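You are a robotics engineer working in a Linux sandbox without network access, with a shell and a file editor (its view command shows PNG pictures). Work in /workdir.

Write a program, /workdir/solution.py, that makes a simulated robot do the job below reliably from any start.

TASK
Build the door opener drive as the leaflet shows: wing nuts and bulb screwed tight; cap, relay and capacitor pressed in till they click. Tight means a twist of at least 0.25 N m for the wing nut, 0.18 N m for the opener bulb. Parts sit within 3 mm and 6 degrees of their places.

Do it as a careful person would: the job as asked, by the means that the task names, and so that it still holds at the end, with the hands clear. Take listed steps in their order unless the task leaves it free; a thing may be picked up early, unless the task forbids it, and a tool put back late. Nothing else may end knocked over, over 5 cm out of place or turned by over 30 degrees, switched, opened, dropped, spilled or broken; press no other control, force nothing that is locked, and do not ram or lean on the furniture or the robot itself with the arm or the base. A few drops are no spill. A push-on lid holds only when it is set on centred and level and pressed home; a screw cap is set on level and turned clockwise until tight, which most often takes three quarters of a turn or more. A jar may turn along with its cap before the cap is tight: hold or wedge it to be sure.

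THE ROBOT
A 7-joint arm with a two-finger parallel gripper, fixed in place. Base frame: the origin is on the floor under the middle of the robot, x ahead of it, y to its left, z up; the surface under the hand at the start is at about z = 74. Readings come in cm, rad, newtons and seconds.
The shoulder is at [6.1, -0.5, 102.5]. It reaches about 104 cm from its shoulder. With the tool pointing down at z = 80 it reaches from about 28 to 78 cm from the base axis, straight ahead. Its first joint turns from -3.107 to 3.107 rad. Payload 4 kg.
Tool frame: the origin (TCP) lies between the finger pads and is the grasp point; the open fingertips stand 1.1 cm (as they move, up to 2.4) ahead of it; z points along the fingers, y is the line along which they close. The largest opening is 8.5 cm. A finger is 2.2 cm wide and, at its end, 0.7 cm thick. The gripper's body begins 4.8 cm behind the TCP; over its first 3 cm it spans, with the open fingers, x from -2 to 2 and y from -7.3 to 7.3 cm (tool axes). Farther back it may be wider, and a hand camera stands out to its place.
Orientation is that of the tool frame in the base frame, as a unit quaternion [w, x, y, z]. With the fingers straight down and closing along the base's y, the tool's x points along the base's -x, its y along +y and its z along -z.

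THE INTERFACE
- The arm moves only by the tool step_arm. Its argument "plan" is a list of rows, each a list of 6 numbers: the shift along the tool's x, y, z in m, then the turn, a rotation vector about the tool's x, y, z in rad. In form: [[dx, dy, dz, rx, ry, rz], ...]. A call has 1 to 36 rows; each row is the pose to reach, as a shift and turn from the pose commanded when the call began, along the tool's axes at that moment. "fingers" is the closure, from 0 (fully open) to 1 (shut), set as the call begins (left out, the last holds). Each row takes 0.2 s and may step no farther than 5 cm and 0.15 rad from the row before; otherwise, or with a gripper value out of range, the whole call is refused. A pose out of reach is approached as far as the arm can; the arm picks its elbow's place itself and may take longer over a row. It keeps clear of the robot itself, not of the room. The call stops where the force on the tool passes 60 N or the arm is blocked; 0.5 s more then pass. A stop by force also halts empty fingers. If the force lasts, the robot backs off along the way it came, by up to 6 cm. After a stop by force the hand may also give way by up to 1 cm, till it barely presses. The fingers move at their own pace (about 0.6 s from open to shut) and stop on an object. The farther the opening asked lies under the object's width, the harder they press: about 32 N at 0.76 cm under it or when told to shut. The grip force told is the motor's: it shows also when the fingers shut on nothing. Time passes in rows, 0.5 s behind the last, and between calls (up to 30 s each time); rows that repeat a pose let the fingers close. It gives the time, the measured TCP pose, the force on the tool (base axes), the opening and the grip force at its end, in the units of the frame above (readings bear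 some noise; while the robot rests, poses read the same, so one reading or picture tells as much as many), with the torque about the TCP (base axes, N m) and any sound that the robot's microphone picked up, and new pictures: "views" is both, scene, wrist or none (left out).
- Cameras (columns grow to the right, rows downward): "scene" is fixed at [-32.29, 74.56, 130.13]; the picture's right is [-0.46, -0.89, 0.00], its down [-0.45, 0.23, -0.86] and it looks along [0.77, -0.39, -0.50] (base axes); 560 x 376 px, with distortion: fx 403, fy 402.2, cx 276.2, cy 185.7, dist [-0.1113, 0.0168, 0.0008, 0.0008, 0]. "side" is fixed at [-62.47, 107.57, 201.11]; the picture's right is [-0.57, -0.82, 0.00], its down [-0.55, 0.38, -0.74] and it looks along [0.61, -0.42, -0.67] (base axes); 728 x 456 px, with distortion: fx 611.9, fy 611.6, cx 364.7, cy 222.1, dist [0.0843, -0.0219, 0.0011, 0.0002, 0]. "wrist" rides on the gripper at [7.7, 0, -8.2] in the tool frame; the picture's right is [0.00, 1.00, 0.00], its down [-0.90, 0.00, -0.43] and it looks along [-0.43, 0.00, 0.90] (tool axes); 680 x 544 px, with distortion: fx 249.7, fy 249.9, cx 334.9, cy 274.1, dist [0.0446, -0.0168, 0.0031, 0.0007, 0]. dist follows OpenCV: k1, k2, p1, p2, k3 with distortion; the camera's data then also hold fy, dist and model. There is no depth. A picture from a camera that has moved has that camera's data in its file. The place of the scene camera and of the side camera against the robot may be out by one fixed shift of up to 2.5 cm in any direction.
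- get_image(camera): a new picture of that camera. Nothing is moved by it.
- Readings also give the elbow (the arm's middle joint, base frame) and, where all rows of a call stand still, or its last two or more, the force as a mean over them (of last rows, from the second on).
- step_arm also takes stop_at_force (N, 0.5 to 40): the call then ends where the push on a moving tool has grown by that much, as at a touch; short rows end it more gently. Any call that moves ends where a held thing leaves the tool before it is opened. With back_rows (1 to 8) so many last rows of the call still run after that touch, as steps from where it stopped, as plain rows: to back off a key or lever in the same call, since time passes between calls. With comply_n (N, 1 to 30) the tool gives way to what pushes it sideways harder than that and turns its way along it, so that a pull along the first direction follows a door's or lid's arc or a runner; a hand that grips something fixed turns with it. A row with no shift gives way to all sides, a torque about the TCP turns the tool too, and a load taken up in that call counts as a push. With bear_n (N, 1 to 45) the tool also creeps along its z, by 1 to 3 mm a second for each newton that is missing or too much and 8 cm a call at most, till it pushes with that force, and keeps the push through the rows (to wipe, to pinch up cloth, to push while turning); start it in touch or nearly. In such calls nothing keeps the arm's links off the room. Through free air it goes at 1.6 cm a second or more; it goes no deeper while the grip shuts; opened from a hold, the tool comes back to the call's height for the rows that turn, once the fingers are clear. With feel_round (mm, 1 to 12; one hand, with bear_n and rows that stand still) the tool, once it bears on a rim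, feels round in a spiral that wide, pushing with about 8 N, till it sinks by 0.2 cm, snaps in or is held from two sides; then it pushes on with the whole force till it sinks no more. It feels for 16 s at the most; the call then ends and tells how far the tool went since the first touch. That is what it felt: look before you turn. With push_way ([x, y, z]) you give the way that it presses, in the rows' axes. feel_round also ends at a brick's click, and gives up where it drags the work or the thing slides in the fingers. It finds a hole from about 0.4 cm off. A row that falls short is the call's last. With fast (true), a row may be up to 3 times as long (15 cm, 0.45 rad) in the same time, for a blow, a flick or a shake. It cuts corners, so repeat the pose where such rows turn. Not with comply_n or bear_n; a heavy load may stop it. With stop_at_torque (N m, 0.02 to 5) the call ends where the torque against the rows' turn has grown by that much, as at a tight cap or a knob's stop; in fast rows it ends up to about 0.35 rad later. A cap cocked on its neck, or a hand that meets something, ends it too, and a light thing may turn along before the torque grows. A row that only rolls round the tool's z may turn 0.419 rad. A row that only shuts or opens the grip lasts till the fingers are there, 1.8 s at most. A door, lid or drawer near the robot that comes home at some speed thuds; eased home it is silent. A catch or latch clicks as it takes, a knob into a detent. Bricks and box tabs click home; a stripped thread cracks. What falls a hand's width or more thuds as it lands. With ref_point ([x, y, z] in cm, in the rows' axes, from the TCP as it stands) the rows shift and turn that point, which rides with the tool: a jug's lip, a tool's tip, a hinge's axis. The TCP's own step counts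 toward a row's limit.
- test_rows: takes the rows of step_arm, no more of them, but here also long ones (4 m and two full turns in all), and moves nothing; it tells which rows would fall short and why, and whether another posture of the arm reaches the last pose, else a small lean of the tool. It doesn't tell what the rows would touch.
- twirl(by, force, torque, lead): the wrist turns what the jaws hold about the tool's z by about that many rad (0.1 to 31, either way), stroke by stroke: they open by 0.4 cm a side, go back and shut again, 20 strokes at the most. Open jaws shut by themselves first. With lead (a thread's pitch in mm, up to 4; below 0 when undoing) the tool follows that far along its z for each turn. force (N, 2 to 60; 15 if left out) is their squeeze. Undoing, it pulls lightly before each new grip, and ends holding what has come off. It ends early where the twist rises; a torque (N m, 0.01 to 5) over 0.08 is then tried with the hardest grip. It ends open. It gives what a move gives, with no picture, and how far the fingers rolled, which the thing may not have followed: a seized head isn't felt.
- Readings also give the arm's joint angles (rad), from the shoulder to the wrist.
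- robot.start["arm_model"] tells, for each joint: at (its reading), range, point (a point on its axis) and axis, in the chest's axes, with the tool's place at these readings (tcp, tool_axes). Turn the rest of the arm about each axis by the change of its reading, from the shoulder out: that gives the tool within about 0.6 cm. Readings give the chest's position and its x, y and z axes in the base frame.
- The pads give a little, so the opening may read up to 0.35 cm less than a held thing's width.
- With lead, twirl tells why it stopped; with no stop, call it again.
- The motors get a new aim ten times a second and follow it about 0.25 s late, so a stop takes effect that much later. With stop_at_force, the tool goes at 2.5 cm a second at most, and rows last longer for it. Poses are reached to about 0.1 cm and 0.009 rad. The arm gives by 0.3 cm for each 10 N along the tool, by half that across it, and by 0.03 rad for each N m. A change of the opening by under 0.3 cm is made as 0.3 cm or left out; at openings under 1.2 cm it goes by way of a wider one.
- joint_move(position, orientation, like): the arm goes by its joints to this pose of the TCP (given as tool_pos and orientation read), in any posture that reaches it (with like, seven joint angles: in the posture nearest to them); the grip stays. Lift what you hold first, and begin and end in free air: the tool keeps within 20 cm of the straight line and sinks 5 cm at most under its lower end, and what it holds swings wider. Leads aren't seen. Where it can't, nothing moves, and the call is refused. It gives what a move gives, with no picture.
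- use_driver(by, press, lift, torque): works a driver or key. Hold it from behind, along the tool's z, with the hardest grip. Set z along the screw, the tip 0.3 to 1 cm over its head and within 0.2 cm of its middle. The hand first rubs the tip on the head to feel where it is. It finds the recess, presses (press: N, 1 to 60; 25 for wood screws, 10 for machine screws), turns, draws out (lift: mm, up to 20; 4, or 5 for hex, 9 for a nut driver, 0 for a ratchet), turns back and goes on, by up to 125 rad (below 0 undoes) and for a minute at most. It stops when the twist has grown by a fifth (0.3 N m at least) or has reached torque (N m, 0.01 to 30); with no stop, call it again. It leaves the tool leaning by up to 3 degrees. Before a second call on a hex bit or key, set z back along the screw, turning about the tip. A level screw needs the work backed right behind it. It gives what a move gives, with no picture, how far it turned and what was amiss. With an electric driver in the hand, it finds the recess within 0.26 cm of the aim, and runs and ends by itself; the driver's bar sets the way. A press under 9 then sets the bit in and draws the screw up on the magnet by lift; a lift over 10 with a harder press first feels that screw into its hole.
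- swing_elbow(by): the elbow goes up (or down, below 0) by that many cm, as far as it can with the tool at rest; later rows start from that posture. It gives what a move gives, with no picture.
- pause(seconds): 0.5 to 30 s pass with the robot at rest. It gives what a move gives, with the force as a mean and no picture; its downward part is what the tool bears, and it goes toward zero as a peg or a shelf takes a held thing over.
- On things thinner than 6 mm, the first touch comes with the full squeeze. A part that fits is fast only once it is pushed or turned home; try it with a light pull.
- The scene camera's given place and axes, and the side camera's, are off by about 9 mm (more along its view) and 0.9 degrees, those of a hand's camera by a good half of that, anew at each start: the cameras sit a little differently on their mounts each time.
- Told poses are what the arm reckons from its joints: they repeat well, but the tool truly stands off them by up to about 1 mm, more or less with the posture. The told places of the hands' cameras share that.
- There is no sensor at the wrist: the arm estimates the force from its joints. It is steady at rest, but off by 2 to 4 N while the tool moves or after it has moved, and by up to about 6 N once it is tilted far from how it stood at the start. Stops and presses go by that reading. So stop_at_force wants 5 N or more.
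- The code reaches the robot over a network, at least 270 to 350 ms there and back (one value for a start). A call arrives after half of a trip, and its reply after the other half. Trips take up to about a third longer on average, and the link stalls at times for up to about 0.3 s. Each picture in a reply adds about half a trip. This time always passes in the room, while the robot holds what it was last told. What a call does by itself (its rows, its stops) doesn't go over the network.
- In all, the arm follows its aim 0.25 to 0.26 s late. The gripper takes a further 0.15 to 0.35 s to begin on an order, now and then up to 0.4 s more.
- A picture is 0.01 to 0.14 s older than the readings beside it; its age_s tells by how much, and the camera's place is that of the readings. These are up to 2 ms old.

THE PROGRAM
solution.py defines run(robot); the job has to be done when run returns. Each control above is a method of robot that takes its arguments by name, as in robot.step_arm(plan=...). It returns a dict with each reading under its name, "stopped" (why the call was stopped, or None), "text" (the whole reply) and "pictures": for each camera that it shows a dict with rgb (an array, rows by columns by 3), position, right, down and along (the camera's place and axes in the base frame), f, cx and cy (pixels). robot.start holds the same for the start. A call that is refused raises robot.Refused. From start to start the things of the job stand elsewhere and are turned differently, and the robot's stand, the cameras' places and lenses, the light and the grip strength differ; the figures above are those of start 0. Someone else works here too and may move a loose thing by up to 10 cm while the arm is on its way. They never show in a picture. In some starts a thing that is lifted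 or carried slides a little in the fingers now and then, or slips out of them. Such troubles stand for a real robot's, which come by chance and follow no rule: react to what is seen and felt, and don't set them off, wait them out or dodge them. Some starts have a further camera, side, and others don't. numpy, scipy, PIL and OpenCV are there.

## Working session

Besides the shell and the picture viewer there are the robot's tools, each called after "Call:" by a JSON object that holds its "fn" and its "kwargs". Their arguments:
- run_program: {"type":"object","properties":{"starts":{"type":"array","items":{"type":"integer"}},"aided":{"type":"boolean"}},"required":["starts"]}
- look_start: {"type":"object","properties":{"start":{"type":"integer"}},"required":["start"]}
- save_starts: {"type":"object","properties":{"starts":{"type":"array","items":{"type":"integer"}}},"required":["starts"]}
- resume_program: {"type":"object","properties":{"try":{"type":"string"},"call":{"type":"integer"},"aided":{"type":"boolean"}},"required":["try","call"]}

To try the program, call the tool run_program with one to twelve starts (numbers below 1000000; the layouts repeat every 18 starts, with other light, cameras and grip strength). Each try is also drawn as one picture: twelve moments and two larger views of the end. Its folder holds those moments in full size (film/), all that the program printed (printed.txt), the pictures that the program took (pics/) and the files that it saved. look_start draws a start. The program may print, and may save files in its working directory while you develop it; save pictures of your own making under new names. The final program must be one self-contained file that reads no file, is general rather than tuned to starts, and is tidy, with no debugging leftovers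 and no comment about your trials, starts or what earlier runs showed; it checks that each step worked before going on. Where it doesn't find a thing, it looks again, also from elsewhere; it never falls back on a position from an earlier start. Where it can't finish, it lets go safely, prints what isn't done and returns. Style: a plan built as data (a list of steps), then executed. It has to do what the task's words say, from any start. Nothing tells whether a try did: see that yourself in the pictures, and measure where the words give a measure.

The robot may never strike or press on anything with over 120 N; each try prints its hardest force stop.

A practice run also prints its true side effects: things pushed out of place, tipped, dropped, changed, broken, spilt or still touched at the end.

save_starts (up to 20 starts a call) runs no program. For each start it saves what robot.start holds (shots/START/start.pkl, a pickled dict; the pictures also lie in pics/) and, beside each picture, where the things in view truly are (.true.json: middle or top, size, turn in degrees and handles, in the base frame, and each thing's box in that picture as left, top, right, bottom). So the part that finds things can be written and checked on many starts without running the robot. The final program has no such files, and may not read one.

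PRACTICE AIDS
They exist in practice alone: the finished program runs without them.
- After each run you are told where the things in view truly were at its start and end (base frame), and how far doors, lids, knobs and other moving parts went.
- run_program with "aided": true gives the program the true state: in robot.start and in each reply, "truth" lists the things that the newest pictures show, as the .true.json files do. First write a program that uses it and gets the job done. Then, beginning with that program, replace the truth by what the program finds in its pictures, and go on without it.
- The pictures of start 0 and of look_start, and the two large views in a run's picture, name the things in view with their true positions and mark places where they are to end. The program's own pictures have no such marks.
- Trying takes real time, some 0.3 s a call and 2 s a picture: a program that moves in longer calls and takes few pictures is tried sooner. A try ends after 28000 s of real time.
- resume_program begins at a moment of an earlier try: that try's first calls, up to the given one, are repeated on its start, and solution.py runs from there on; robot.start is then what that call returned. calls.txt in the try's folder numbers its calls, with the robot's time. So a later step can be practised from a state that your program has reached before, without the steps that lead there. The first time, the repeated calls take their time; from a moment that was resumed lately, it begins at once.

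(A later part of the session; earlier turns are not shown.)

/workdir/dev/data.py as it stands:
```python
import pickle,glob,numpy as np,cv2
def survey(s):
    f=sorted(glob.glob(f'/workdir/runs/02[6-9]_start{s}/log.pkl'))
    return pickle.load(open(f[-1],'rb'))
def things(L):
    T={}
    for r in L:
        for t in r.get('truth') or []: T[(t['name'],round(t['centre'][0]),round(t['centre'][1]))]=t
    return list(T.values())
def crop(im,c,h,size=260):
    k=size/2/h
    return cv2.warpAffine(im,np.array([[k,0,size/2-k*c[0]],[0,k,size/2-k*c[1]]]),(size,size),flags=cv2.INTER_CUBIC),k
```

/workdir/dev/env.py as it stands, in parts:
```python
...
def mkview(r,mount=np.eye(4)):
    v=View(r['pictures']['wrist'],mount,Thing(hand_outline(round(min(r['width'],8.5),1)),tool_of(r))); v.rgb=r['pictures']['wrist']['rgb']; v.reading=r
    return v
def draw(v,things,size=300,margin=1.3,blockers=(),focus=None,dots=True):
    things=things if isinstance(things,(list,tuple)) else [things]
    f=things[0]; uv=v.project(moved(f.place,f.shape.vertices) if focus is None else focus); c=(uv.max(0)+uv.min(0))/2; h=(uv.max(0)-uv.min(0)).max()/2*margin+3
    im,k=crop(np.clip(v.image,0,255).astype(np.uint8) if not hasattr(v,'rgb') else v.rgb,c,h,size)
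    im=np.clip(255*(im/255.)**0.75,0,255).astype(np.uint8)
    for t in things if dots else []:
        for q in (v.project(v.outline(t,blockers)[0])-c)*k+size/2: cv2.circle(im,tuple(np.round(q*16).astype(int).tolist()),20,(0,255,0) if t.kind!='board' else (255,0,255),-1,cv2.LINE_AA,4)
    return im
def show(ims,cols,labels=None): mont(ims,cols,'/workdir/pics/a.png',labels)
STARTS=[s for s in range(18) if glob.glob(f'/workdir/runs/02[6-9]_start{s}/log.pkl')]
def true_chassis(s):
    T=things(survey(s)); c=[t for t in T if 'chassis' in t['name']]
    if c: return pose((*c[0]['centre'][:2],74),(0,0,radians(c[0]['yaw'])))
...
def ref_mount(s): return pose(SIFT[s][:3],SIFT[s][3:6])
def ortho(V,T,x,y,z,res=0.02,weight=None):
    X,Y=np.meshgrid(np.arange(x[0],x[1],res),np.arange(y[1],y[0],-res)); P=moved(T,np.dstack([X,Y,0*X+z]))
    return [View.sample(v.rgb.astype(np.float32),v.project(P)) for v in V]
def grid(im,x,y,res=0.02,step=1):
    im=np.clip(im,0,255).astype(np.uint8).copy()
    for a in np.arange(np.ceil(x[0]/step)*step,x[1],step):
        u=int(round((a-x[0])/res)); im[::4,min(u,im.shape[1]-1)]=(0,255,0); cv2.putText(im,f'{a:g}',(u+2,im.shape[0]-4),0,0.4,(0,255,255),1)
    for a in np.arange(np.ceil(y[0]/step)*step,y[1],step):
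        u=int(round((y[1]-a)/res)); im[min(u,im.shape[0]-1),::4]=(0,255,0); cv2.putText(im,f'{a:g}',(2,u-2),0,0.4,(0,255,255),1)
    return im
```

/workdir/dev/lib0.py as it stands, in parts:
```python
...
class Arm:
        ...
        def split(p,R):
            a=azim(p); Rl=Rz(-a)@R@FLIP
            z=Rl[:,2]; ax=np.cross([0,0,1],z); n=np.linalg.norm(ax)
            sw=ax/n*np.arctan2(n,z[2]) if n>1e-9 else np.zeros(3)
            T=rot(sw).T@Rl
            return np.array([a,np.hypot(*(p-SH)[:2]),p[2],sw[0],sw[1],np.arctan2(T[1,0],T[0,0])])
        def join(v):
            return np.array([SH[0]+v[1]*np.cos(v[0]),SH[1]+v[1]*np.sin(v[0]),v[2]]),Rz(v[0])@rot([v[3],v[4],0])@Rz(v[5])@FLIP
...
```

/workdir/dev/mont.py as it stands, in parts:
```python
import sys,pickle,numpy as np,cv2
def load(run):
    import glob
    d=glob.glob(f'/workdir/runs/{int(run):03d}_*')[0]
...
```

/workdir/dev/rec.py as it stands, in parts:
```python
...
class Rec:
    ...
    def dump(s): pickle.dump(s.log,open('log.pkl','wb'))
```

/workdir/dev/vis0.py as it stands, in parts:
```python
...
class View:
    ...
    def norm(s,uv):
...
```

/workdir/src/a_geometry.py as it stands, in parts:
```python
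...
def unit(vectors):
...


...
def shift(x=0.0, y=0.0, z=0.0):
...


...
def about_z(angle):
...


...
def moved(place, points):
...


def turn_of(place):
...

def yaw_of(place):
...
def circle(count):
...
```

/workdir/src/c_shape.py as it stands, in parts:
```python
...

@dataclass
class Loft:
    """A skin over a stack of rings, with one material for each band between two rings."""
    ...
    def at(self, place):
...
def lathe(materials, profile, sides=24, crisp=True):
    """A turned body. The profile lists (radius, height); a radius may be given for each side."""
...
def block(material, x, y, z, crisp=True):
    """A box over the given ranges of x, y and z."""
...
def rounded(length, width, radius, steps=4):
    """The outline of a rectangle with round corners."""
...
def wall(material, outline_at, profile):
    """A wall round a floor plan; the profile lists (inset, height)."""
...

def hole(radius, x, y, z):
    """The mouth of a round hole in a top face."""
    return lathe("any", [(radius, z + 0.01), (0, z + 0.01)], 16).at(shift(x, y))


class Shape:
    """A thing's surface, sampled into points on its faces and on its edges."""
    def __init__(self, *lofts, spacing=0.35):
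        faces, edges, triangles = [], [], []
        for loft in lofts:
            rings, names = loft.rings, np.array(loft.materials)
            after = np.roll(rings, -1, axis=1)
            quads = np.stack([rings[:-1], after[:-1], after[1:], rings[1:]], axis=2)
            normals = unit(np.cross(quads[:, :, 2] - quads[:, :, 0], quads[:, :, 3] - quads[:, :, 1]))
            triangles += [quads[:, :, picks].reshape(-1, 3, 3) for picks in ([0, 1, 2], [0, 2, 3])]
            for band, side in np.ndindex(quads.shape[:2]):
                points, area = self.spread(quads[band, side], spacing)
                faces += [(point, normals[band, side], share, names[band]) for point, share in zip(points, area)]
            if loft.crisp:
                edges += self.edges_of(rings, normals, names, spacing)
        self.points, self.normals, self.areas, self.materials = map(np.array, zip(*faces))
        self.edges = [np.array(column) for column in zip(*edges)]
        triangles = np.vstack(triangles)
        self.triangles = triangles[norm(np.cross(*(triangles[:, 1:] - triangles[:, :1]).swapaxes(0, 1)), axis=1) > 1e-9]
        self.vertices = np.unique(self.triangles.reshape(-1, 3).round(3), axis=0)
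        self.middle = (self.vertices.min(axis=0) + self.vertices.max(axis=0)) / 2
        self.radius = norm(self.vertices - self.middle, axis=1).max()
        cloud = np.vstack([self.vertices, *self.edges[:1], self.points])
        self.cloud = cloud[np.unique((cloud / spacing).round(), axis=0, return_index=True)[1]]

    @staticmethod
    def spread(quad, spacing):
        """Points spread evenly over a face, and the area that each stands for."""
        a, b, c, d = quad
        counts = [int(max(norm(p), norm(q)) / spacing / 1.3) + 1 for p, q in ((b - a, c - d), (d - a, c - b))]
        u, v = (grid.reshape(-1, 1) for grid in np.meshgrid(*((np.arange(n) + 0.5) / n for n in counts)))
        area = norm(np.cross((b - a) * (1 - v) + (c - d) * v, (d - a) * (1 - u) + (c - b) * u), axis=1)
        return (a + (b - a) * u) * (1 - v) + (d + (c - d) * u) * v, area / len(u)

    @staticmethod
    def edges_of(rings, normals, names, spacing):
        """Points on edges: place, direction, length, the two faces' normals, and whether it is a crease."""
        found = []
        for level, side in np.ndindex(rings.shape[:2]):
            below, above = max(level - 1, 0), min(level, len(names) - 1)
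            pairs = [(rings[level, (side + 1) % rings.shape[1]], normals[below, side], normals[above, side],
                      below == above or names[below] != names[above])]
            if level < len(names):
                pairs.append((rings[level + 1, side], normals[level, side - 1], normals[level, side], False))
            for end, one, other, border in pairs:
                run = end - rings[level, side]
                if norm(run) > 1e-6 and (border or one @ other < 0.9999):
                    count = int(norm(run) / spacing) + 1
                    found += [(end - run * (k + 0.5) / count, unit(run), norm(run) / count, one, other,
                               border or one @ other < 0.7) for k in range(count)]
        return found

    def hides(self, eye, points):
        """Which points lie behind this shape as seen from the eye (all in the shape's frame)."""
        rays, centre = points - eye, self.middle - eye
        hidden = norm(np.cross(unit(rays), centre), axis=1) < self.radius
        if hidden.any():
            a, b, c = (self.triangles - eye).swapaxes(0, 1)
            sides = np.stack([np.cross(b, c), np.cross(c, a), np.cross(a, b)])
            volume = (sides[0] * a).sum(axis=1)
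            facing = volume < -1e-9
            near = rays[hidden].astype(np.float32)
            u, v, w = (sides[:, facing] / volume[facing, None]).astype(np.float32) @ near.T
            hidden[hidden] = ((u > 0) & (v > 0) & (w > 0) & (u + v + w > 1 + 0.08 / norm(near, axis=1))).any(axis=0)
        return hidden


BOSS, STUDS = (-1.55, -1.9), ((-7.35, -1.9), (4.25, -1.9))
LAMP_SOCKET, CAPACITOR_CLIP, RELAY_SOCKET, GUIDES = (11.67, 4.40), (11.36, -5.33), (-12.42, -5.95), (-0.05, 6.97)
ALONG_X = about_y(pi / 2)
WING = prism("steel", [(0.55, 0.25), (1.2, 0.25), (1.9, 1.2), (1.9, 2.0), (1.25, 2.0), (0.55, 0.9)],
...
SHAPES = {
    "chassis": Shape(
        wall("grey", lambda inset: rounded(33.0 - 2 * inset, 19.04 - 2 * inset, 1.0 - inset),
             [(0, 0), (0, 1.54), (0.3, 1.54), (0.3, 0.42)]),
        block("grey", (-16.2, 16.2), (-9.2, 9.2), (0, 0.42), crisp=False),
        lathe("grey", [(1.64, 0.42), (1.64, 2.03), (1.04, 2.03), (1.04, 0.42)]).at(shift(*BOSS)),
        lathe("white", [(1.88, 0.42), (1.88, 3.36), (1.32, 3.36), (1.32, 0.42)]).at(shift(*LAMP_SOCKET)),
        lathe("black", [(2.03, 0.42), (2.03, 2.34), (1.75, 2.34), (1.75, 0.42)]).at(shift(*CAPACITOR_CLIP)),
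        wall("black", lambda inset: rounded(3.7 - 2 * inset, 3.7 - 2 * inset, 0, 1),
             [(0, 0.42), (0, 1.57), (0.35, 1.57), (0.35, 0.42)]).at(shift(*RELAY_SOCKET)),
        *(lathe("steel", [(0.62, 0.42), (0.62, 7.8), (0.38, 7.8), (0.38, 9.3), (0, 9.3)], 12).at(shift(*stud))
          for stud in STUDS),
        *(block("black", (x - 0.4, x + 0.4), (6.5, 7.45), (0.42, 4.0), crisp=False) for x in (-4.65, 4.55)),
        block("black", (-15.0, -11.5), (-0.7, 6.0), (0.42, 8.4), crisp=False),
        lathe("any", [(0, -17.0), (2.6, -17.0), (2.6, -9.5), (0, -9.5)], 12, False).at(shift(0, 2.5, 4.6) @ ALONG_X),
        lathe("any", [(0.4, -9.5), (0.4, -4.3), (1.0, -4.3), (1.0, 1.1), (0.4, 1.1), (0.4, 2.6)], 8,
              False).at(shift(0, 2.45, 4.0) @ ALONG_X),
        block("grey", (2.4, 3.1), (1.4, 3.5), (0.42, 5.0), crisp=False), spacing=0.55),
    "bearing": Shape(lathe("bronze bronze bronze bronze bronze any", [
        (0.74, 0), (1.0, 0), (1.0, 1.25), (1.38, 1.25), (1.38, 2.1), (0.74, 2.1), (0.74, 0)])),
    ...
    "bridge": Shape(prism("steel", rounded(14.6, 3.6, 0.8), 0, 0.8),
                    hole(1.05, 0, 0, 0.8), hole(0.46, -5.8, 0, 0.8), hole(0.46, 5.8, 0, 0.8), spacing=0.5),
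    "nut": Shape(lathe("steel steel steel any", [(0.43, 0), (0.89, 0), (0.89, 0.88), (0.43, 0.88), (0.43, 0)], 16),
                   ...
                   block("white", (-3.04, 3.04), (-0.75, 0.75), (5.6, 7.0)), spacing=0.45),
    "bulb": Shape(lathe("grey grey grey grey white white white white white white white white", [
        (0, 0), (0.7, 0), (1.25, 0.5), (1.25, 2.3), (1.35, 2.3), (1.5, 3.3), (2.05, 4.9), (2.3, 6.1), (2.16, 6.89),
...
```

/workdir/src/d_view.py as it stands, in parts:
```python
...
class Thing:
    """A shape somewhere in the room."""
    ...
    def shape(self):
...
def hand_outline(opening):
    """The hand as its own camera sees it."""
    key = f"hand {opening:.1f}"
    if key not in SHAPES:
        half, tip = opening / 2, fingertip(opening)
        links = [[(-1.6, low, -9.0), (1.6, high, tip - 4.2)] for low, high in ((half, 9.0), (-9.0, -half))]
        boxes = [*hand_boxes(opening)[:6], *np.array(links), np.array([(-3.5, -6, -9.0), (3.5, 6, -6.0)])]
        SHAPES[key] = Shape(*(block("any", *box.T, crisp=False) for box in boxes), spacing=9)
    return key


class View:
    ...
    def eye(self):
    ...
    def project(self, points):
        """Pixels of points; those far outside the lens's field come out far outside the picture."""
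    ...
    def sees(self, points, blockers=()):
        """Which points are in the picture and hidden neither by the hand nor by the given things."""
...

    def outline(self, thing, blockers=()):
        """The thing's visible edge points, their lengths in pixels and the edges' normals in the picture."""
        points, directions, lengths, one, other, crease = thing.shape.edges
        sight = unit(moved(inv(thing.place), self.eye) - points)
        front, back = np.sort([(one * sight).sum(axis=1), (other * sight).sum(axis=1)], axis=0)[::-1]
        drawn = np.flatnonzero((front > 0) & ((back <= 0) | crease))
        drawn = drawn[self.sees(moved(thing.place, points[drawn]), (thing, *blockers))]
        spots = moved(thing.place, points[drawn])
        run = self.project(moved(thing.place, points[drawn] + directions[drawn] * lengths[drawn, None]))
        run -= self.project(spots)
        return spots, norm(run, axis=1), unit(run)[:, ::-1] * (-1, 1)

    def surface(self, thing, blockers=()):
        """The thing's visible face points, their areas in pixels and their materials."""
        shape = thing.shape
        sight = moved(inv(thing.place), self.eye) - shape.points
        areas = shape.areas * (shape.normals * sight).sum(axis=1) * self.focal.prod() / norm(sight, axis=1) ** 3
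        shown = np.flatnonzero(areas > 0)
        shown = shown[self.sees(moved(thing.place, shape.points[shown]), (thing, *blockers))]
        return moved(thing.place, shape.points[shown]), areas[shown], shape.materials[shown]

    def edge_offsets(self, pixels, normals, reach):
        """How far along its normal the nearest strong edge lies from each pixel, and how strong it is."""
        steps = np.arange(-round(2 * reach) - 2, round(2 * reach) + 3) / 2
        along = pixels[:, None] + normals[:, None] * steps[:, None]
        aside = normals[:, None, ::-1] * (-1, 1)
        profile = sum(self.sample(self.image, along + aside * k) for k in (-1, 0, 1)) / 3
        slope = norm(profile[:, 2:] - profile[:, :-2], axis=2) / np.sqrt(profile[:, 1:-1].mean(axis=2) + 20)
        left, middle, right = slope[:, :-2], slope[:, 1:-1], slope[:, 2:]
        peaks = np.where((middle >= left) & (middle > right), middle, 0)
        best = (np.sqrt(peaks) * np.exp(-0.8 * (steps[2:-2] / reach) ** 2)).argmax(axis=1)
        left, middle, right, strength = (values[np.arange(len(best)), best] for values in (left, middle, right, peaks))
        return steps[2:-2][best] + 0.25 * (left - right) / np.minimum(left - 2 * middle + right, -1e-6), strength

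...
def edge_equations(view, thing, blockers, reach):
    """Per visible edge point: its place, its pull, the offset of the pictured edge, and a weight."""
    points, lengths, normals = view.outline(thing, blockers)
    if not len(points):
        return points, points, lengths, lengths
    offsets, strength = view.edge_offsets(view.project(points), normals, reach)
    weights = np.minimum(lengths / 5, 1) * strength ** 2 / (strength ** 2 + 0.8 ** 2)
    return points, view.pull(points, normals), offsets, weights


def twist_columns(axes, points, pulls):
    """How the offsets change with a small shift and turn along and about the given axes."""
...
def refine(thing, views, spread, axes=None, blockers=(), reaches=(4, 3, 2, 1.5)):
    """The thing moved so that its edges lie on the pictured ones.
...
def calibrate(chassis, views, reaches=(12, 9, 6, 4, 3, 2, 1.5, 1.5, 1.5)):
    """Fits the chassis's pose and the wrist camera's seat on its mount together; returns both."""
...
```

View /workdir/pics/a.png

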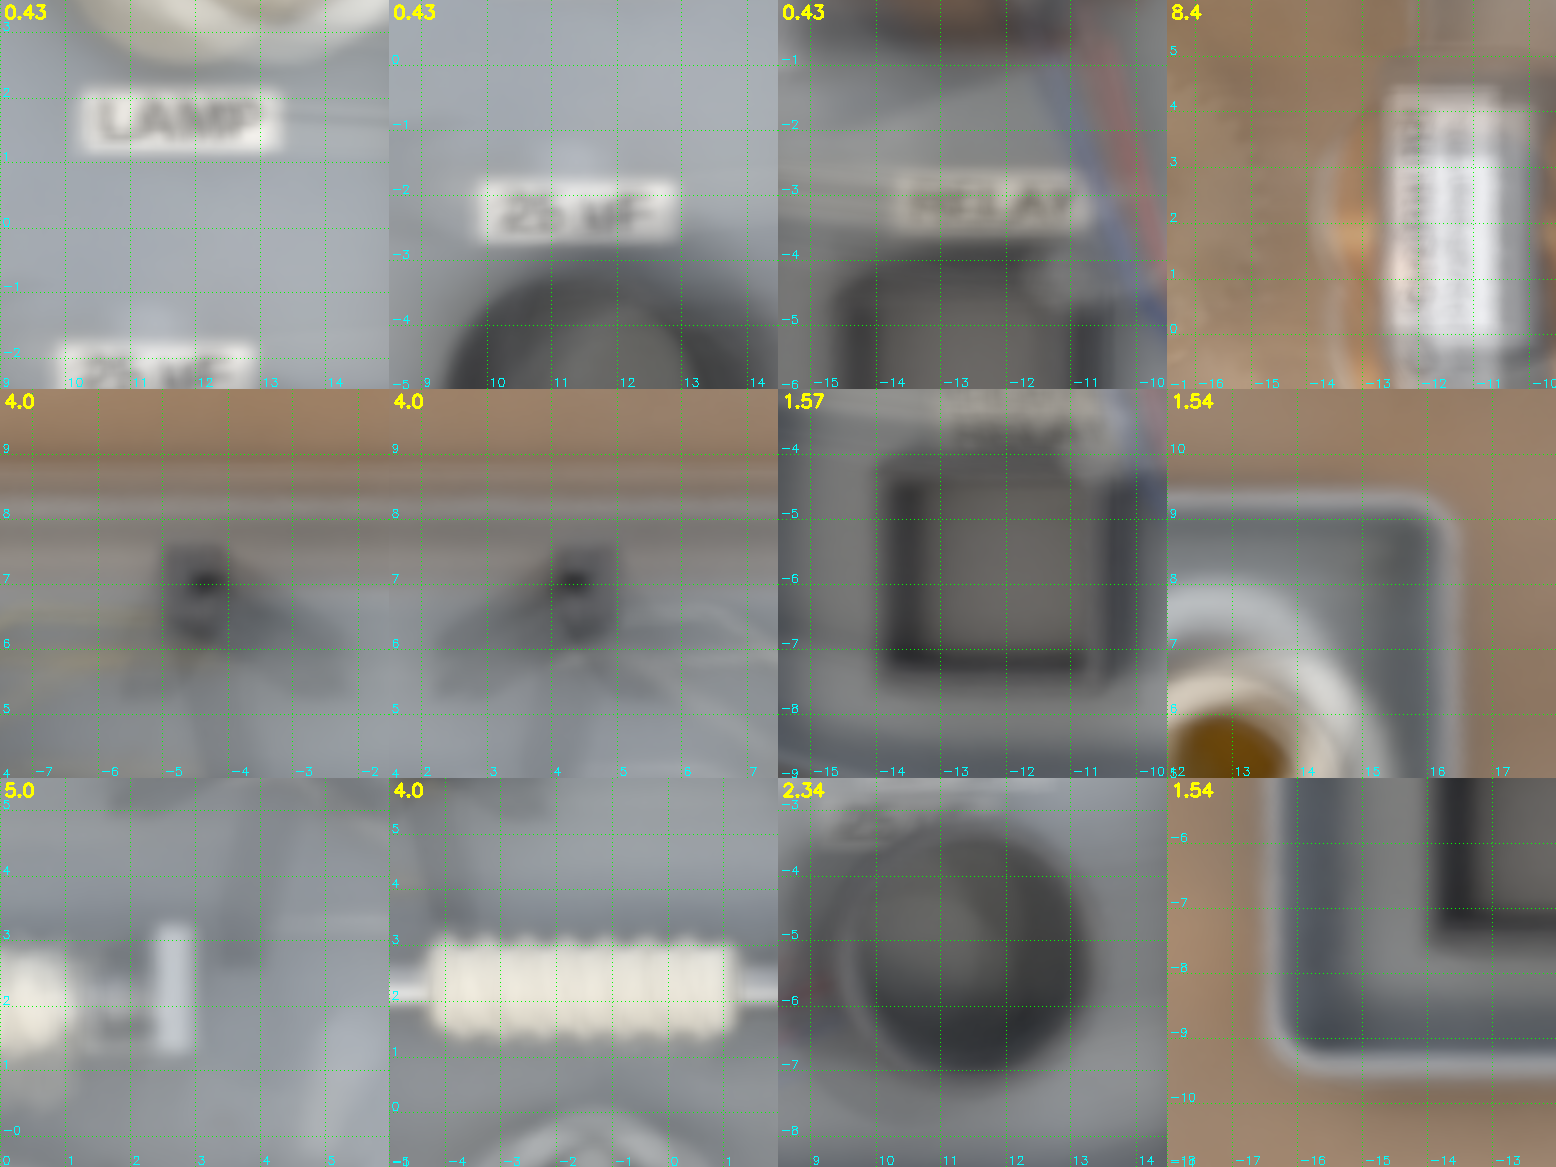

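```bash
cd /workdir; python3 - <<'E'
s=open('src/c_shape.py').read()
s=s.replace('''def hole(radius, x, y, z):
    """The mouth of a round hole in a top face."""
    return lathe("any", [(radius, z + 0.01), (0, z + 0.01)], 16).at(shift(x, y))
''','''def patch(materials, outline, x, y, z):
    """A label or a hole's mouth on a top face; the materials are the face's and the patch's."""
    rings = [[(x + size * u, y + size * v, z + 0.01) for u, v in outline] for size in (1.02, 1, 0)]
    return Loft(np.array(rings), materials.split())


def disc(radius):
    return [(radius * cos(angle), radius * sin(angle)) for angle in circle(20)]
''')
a=s.index('    @staticmethod\n    def edges_of'); b=s.index('    def hides')
s=s[:a]+'''    @staticmethod
    def edges_of(rings, normals, names, spacing):
        """Points on edges: place, run, the normals and materials to the left and right, and if it is a crease."""
        found = []
        for band, side in np.ndindex(normals.shape[:2]):
            neighbours = [(rings[band + 1, side], (band, side - 1), (band, side))]
            if band:
                neighbours.append((rings[band, (side + 1) % rings.shape[1]], (band, side), (band - 1, side)))
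            for end, left, right in neighbours:
                run, flatness = end - rings[band, side], normals[left] @ normals[right]
                border = names[left[0]] != names[right[0]]
                if norm(run) > 0.03 and (border or flatness < 0.9999):
                    count = int(norm(run) / spacing) + 1
                    found += [(end - run * (k + 0.5) / count, run / count, (normals[left], normals[right]),
                               (names[left[0]], names[right[0]]), border or flatness < 0.7) for k in range(count)]
        return found

'''+s[b:]
s=s.replace('''        self.edges = [np.array(column) for column in zip(*edges)]
''','''        self.edges = [np.array(column) for column in zip(*edges)]
        if edges:
            self.edges[3] = np.vectorize(TONES.get, otypes=[float])(self.edges[3], np.nan)
''')
s=s.replace('''@dataclass
class Loft''','''# How much brighter than the table the uncoloured materials look when they face up.
TONES = {"white": 1.2, "steel": 0.7, "grey": 0.5, "black": -0.6, "hole": -0.61}


@dataclass
class Loft''')
s=s.replace('hole(1.05, 0, 0, 0.8), hole(0.46, -5.8, 0, 0.8), hole(0.46, 5.8, 0, 0.8), spacing=0.5)','*(patch("steel hole", disc(radius), x, 0, 0.8) for radius, x in ((1.05, 0), (0.46, -5.8), (0.46, 5.8))),\n                    spacing=0.5)')
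s=s.replace(' any"',' hole"').replace('lathe("any"','lathe("hole"')
open('src/c_shape.py','w').write(s)
s=open('src/d_view.py').read()
a=s.index('    def outline'); b=s.index('    def surface')
s=s[:a]+'''    def outline(self, thing, blockers=()):
        """The thing's visible edge points; for each its length and normal in the picture, and whether
        the picture should get brighter (1) or darker (-1) along that normal."""
        points, runs, normals, tones, crease = thing.shape.edges
        facing = np.einsum("nsk,nk->ns", normals, moved(inv(thing.place), self.eye) - points) > 0
        self.drawn = drawn = np.flatnonzero(facing.any(axis=1) & (crease | ~facing.all(axis=1)))
        self.drawn = drawn = drawn[self.sees(moved(thing.place, points[drawn]), (thing, *blockers))]
        spots = moved(thing.place, points[drawn])
        run = self.project(moved(thing.place, points[drawn] + runs[drawn])) - self.project(spots)
        lit = tones[drawn] + 0.7 * (np.maximum(normals[drawn] @ thing.place[2, :3], 0) - 1)
        rise = np.diff(np.where(facing[drawn], lit, np.where(tones[drawn] == TONES["hole"], -0.6, 0)))[:, 0]
        return spots, norm(run, axis=1), unit(run)[:, ::-1] * (-1, 1), (rise > 0.45) * 1 - (rise < -0.45)

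'''+s[b:]
s=s.replace('def edge_offsets(self, pixels, normals, reach):','def edge_offsets(self, pixels, normals, signs, reach):')
s=s.replace('''        slope = norm(profile[:, 2:] - profile[:, :-2], axis=2) / np.sqrt(profile[:, 1:-1].mean(axis=2) + 20)
''','''        change = profile[:, 2:] - profile[:, :-2]
        slope = norm(change, axis=2) * (change.sum(axis=2) * signs[:, None] >= 0)
''')
s=s.replace('points, lengths, normals = view.outline','points, lengths, normals, signs = view.outline').replace('view.project(points), normals, reach)','view.project(points), normals, signs, reach)').replace('strength ** 2 + 0.8 ** 2','strength ** 2 + 8 ** 2').replace('block("any", *box.T','block("black", *box.T')
open('src/d_view.py','w').write(s)
E
cat >> dev/env.py <<'E'
def fit_params(kind,build,p0,cases,spread=(1,1,0.02,0.002,0.002,0.2),reaches=(3,2.5,2,1.5,1.5),prior=0.3,blockers=None):
    """cases: list of [thing, views]; p0: dict. fits shape params and each case's pose"""
    names=list(p0); p=np.array([p0[n] for n in names],float); pi0=p.copy(); spread=np.array(spread,float)
    mk=lambda p:build(type('P',(),dict(zip(names,p))))
    for reach in reaches:
        S=SHAPES[kind]=mk(p); J=[]
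        for i in range(len(p)):
            for h in (1e-5,-1e-5):
                q=p.copy(); q[i]+=h; e=mk(q).edges[0]
                if e.shape==S.edges[0].shape and abs(e-S.edges[0]).max()<1e-2: break
            J.append((e-S.edges[0])/h)
        J=np.array(J); H=np.eye(len(p))/prior**2; g=-(p-pi0)/prior**2; res=[]
        for case in cases:
            bl=case[2] if len(case)>2 else ()
            case[0]=refine(case[0],case[1],spread,reaches=(reach,),blockers=bl); t=case[0]; A=[];B=[];O=[];W=[]
            for v in case[1]:
                pts,pulls,o,w=edge_equations(v,t,bl,reach)
                if not len(pts): continue
                A.append(np.einsum('pnk,nk->np',J[:,v.drawn],pulls@t.place[:3,:3])); B.append(twist_columns(shift(*t.middle),pts,pulls)*spread); O.append(o); W.append(w/(1+(o/(reach/2))**2)/0.36)
            A,B,O,W=map(np.concatenate,(A,B,O,W)); res.append(np.average(abs(O),weights=W))
            Hb=np.linalg.inv(B.T*W@B+np.eye(6)); AB=A.T*W@B
            H+=A.T*W@A-AB@Hb@AB.T; g+=A.T*W@O-AB@Hb@(B.T*W@O)
        p=p+np.linalg.solve(H,g)
    SHAPES[kind]=mk(p); print(kind,'res',np.mean(res).round(3),', '.join(f'{n}={x:.2f}' for n,x in zip(names,p)))
    return dict(zip(names,p))
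E
cat > /tmp/t.py <<'E'
exec(open('/workdir/dev/env.py').read())
rect=lambda a,b:rounded(a,b,0,1)
def build(p): return Shape(
        wall("grey", lambda inset: rounded(p.L - 2 * inset, p.W - 2 * inset, p.R - inset),[(0, 0), (0, p.H), (p.T, p.H), (p.T, 0.42)]),
        lathe("grey", [(p.br, 0.42), (p.br, p.bz), (p.bi, p.bz), (p.bi, 0.42)]).at(shift(p.bx,p.by)),
        lathe("white white hole", [(p.lr, 0.42), (p.lr, p.lz), (p.li, p.lz), (p.li, 0.42)]).at(shift(p.lx,p.ly)),
        lathe("black black hole", [(p.cr, 0.42), (p.cr, p.cz), (p.ci, p.cz), (p.ci, 0.42)]).at(shift(p.cx,p.cy)),
        replace(wall("black", lambda inset: rect(p.rw - 2 * inset, p.rw - 2 * inset),[(0, 0.42), (0, p.rz), (p.rt, p.rz), (p.rt, 0.42)]),materials=['black','black','hole']).at(shift(p.rx,p.ry)),
        *(lathe("steel", [(p.pr, 0.42), (p.pr, p.pz), (p.sr, p.pz), (p.sr, p.sz), (0, p.sz)], 12).at(shift(*stud)) for stud in ((p.s1x,p.s1y),(p.s2x,p.s2y))),
        *(block("black", (x - p.gw, x + p.gw), (p.gy0, p.gy1), (0.42, p.gz)) for x in (p.g1, p.g2)),
        *(patch("grey white",rect(p.aw,p.ah),x,y,p.az) for x,y in ((p.a1x,p.a1y),(p.a2x,p.a2y),(p.a3x,p.a3y))),
        patch("black white",rect(p.mw,p.mh),p.mx,p.my,p.mz),
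        block("grey", (p.k0, p.k1), (p.k2, p.k3), (0.42, p.kz)),
        block("black", (-14.3, -10.9), (-0.9, 5.3), (0.42, 7.0), crisp=False),
        lathe("hole", [(0, -16.3), (2.5, -16.3), (2.5, -8.9), (0, -8.9)], 12, False).at(shift(0, 2.2, 4.0) @ ALONG_X),
        lathe("hole", [(0.4, -9.0), (0.4, -4.3), (0.95, -4.3), (0.95, 1.3), (0.4, 1.3), (0.4, 2.4)], 8,False).at(shift(0, 2.2, 4.0) @ ALONG_X),spacing=0.7)
p0=dict(L=33,W=19.04,R=1.0,H=1.54,T=0.3,br=1.64,bz=2.03,bi=1.04,bx=-1.55,by=-1.9,lr=1.88,lz=3.36,li=1.32,lx=11.67,ly=4.4,cr=2.03,cz=2.34,ci=1.75,cx=11.36,cy=-5.33,rw=3.7,rz=1.57,rt=0.35,rx=-12.42,ry=-5.95,
 pr=0.55,pz=7.8,sr=0.38,sz=9.3,s1x=-7.35,s1y=-1.9,s2x=4.25,s2y=-1.9,gw=0.5,gy0=6.4,gy1=7.6,gz=4,g1=-4.5,g2=4.5,aw=3.1,ah=1.0,az=0.43,a1x=11.75,a1y=1.65,a2x=11.4,a2y=-2.25,a3x=-12.25,a3y=-3.1,mw=2.0,mh=5,mx=-12.6,my=2.2,mz=7.1,k0=2.4,k1=2.95,k2=1.27,k3=3.25,kz=5)
SHAPES['chassis']=build(type('P',(),p0))
cases=[]
for s in (0,1,5,7,11,13,14,15,17):
    L=survey(s); cases.append([Thing('chassis',true_chassis(s)),[mkview(r,ref_mount(s)) for r in L[1:]]])
    cases[-1][1]=[v for v in cases[-1][1] if norm(v.eye-cases[-1][0].middle)<36]
p=fit_params('chassis',build,p0,cases,reaches=(3,2,1.5,1.5))
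c=cases[2]; show([draw(c[1][i],c[0],760,1.0) for i in (1,3)],2)
pickle.dump(p,open('/tmp/chp.pkl','wb'))
E
time python3 /tmp/t.py
```

```text
chassis res 0.283 L=33.01, W=19.00, R=0.83, H=1.54, T=0.28, br=1.67, bz=1.93, bi=1.03, bx=-1.48, by=-1.81, lr=1.90, lz=3.30, li=1.33, lx=11.81, ly=4.49, cr=2.04, cz=2.42, ci=1.83, cx=11.40, cy=-5.23, rw=3.44, rz=1.58, rt=0.08, rx=-12.26, ry=-5.84, pr=0.66, pz=7.82, sr=0.37, sz=9.28, s1x=-7.28, s1y=-1.81, s2x=4.31, s2y=-1.80, gw=0.45, gy0=6.42, gy1=7.57, gz=4.16, g1=-4.51, g2=4.54, aw=3.03, ah=0.96, az=0.41, a1x=11.80, a1y=1.70, a2x=11.40, a2y=-2.20, a3x=-12.19, a3y=-3.08, mw=2.03, mh=4.63, mx=-12.37, my=2.24, mz=7.11, k0=2.44, k1=2.98, k2=1.37, k3=3.32, kz=4.85
real	0m19.227s
user	0m22.265s
sys	0m0.485s
```

```bash
cd /workdir; python3 - <<'E'
s=open('src/c_shape.py').read()
a=s.index('BOSS, STUDS'); b=s.index('ALONG_X =')
s=s[:a]+'''BOSS, STUDS = (-1.5, -1.8), ((-7.3, -1.8), (4.3, -1.8))
LAMP_SOCKET, CAPACITOR_CLIP, RELAY_SOCKET, GUIDES = (11.8, 4.5), (11.4, -5.2), (-12.2, -5.8), (0.0, 7.0)
'''+s[b:]
a=s.index('    "chassis": Shape('); b=s.index('    "bearing": Shape')
s=s[:a]+'''    "chassis": Shape(
        wall("grey", lambda inset: rounded(33.0 - 2 * inset, 19.0 - 2 * inset, 0.83 - inset),
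             [(0, 0), (0, 1.54), (0.28, 1.54), (0.28, 0.4)]),
        lathe("grey", [(1.67, 0.4), (1.67, 1.95), (1.03, 1.95), (1.03, 0.4)]).at(shift(*BOSS)),
        lathe("white white hole", [(1.9, 0.4), (1.9, 3.3), (1.33, 3.3), (1.33, 0.4)]).at(shift(*LAMP_SOCKET)),
        lathe("black", [(2.04, 0.4), (2.04, 2.4), (0, 2.4)]).at(shift(*CAPACITOR_CLIP)),
        block("black", (-1.72, 1.72), (-1.72, 1.72), (0.4, 1.6)).at(shift(*RELAY_SOCKET)),
        *(lathe("steel", [(0.64, 0.4), (0.64, 7.8), (0.37, 7.8), (0.37, 9.3), (0, 9.3)], 12).at(shift(*stud))
          for stud in STUDS),
        *(block("black", (x - 0.47, x + 0.47), (6.42, 7.58), (0.4, 4.1)) for x in (-4.5, 4.5)),
        *(patch("grey white", rounded(3.03, 0.96, 0, 1), x, y, 0.4) for x, y in ((11.8, 1.7), (11.4, -2.2), (-12.2, -3.1))),
        patch("black white", rounded(2.03, 4.63, 0, 1), -12.37, 2.25, 7.1),
        block("grey", (2.44, 2.98), (1.35, 3.3), (0.4, 4.85)),
        block("black", (-14.0, -10.8), (-0.9, 5.4), (0.4, 7.1), crisp=False),
        lathe("hole", [(0, -16.0), (2.45, -16.0), (2.45, -8.8), (0, -8.8)], 12, False).at(shift(0, 2.25, 4.0) @ ALONG_X),
        lathe("hole", [(0.4, -8.8), (0.4, -4.3), (0.95, -4.3), (0.95, 1.3), (0.4, 1.3), (0.4, 2.4)], 8,
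              False).at(shift(0, 2.25, 4.0) @ ALONG_X), spacing=0.6),
'''+s[b:]
open('src/c_shape.py','w').write(s)
E
cat > /tmp/t.py <<'E'
exec(open('/workdir/dev/env.py').read())
out={}
for s in STARTS:
    L=survey(s); C=true_chassis(s); V=[mkview(r) for r in L[1:10]]; t0=time.time()
    ch,m=calibrate(Thing('chassis',shift(0.5,-0.4)@C@about_z(0.02)),V); d=inv(C)@ch.place; e=inv(ref_mount(s))@m
    E=[edge_equations(v,ch,(),1.5) for v in V]; o=np.concatenate([e[2] for e in E]); w=np.concatenate([e[3] for e in E])
    print(s,d[:3,3].round(2),np.degrees(turn_of(d)).round(2),e[:3,3].round(2),np.degrees(turn_of(e)).round(2),np.median(abs(o[w>0.3])).round(2),round(time.time()-t0,1)); out[s]=(ch.place,m)
    if s==5:
        SHAPES['m']=Shape(block("black", (-14.0, -10.8), (-0.9, 5.4), (0.4, 7.1)),lathe("hole", [(0, -16.0), (2.45, -16.0), (2.45, -8.8), (0, -8.8)], 24).at(shift(0, 2.25, 4.0) @ ALONG_X))
        show([draw(V[i],Thing('m',ch.place),380,1.2) for i in (0,3,4,5,6,7,8)],4)
pickle.dump(out,open('/workdir/dev/cal.pkl','wb'))
E
python3 /tmp/t.py
```

```text
0 [-0.09 -0.04  0.02] [-0.11 -0.01  0.03] [-0.01  0.    0.02] [0.03 0.02 0.01] 0.26 0.4
1 [ 0.09 -0.07 -0.01] [-0.02 -0.05 -0.02] [ 0.02 -0.01 -0.  ] [-0.02 -0.03 -0.01] 0.26 0.4
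2 [-0.05  0.    0.01] [-0.06 -0.    0.03] [-0.02  0.02 -0.03] [0.01 0.01 0.03] 0.33 0.4
3 [ 0.05 -0.1  -0.01] [-0.1  -0.04  0.04] [ 0.03  0.03 -0.01] [ 0.06 -0.06 -0.01] 0.35 0.4
4 [-0.06  0.15  0.08] [ 0.1  -0.01 -0.02] [-0.    0.08 -0.06] [ 0.06 -0.01  0.01] 0.28 0.5
5 [-0.18 -0.17 -0.06] [-0.19  0.05  0.21] [-0.03 -0.07  0.04] [-0.03  0.04 -0.01] 0.36 0.4
6 [-0.11 -0.04  0.05] [-0.    0.04  0.02] [-0.01  0.01 -0.01] [-0.    0.    0.03] 0.27 0.4
7 [-0.12 -0.01 -0.01] [-0.01  0.03 -0.04] [-0.04  0.01 -0.03] [-0.03  0.04  0.04] 0.28 0.4
8 [-0.06 -0.03  0.03] [-0.06 -0.02 -0.01] [0.03 0.03 0.01] [ 0.05 -0.05 -0.  ] 0.26 0.4
9 [-0.02  0.13  0.01] [-0.04  0.08 -0.  ] [-0.    0.03 -0.06] [-0.02 -0.01  0.02] 0.31 0.4
10 [-0.02  0.08  0.02] [0.03 0.02 0.03] [-0.   -0.02 -0.03] [-0.07 -0.01  0.02] 0.35 0.4
11 [ 0.06 -0.11  0.04] [-0.14 -0.03  0.03] [-0.01  0.07 -0.04] [0.11 0.   0.  ] 0.29 0.4
13 [-0.05  0.05 -0.02] [-0.06 -0.02  0.06] [-0.02  0.03  0.01] [ 0.07  0.02 -0.  ] 0.26 0.4
14 [ 0.04  0.04 -0.01] [ 0.03 -0.04 -0.05] [ 0.01  0.02 -0.05] [-0.01 -0.03 -0.01] 0.3 0.4
15 [ 0.08 -0.02  0.04] [-0.09 -0.09 -0.14] [-0.01  0.01  0.01] [0.05 0.01 0.01] 0.26 0.4
17 [-0.02 -0.13  0.08] [-0.04 -0.04  0.01] [ 0.02  0.07 -0.02] [ 0.1  -0.04  0.02] 0.24 0.4
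```

View /workdir/pics/a.png

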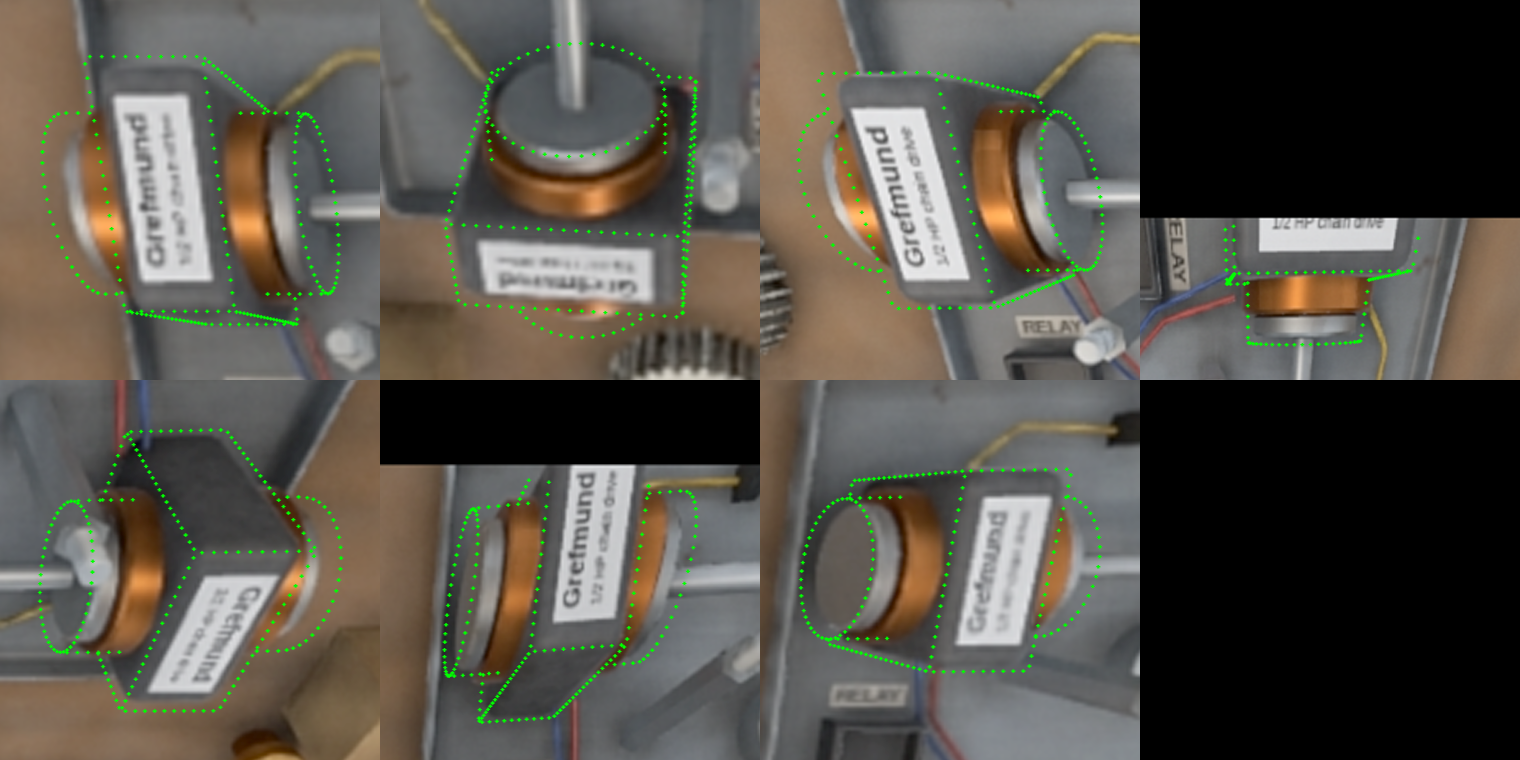

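```bash
cd /workdir; cat >> dev/env.py <<'E'
CAL=pickle.load(open('/workdir/dev/cal.pkl','rb'))
def setup(s):
    L=survey(s); return L,Thing('chassis',CAL[s][0]),[mkview(r,CAL[s][1]) for r in L[1:]]
E
cat > /tmp/t.py <<'E'
exec(open('/workdir/dev/env.py').read())
D=[setup(s)[1:] for s in (0,3,5,7,9,11,13,17)]
def avg(x,y,z,res,dmax=38):
    ims=[]
    for ch,V in D:
        C=ch.place; c=moved(C,[[x[0],y[0],z],[x[1],y[1],z],[x[0],y[1],z],[x[1],y[0],z]]); V=[v for v in V if v.sees(c).all() and norm(v.eye-c.mean(0))<dmax]
        ims+=ortho(V,C,x,y,z,res)
    return grid(255*(np.median(ims,0)/255)**0.7*1.1,x,y,res)
r=0.03
A=[avg((19,44),(3,12),z,r) for z in (0.5,2.2,3.3)]
B=[avg((-30,-20),(6,15),z,r)[:300,:333] for z in (0,4,4.5)]
Cc=avg((-42,-33),(-5,13),0.9,0.02)[:900]
im=np.hstack([np.vstack([a[:300] for a in A]),np.vstack(B),Cc]); cv2.imwrite('/workdir/pics/a.png',im[...,::-1])
for s in STARTS:
    for t in things(survey(s)):
        if 'leaflet' in t['name']: print(s,moved(inv(CAL[s][0]),t['centre']).round(1),round(t['yaw']-np.degrees(yaw_of(CAL[s][0]))),t['size'],t['tilt'])
E
python3 /tmp/t.py
```

```text
0 [-8.7 30.2 13.3] -16 [42.0, 19.3, 26.5] 0
1 [-3.5 29.8 13.3] -12 [42.0, 19.3, 26.5] 0
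2 [10.6 29.7 13.3] 4 [42.0, 19.3, 26.5] 0
3 [-8.1 34.  13.4] 8 [42.0, 19.3, 26.5] 0
4 [-0.7 35.3 13.2] -10 [42.0, 19.3, 26.5] 0
5 [-9.1 34.9 13.5] -14 [42.0, 19.3, 26.5] 0
6 [-5.1 34.3 13.3] -10 [42.0, 19.3, 26.5] 0
7 [ 1.2 28.1 13.3] 11 [42.0, 19.3, 26.5] 0
8 [-4.5 29.9 13.3] 6 [42.0, 19.3, 26.5] 0
9 [-8.3 33.5 13.3] -1 [42.0, 19.3, 26.5] 0
10 [ 8.  31.7 13.3] 4 [42.0, 19.3, 26.5] 0
11 [ 1.3 29.8 13.3] 1 [42.0, 19.3, 26.5] 0
13 [ 2.  32.4 13.4] -9 [42.0, 19.3, 26.5] 0
14 [-4.2 29.2 13.3] -18 [42.0, 19.3, 26.5] 0
15 [ 1.9 34.2 13.3] 14 [42.0, 19.3, 26.5] 0
17 [ 0.2 32.4 13.2] 4 [42.0, 19.3, 26.5] 0
```

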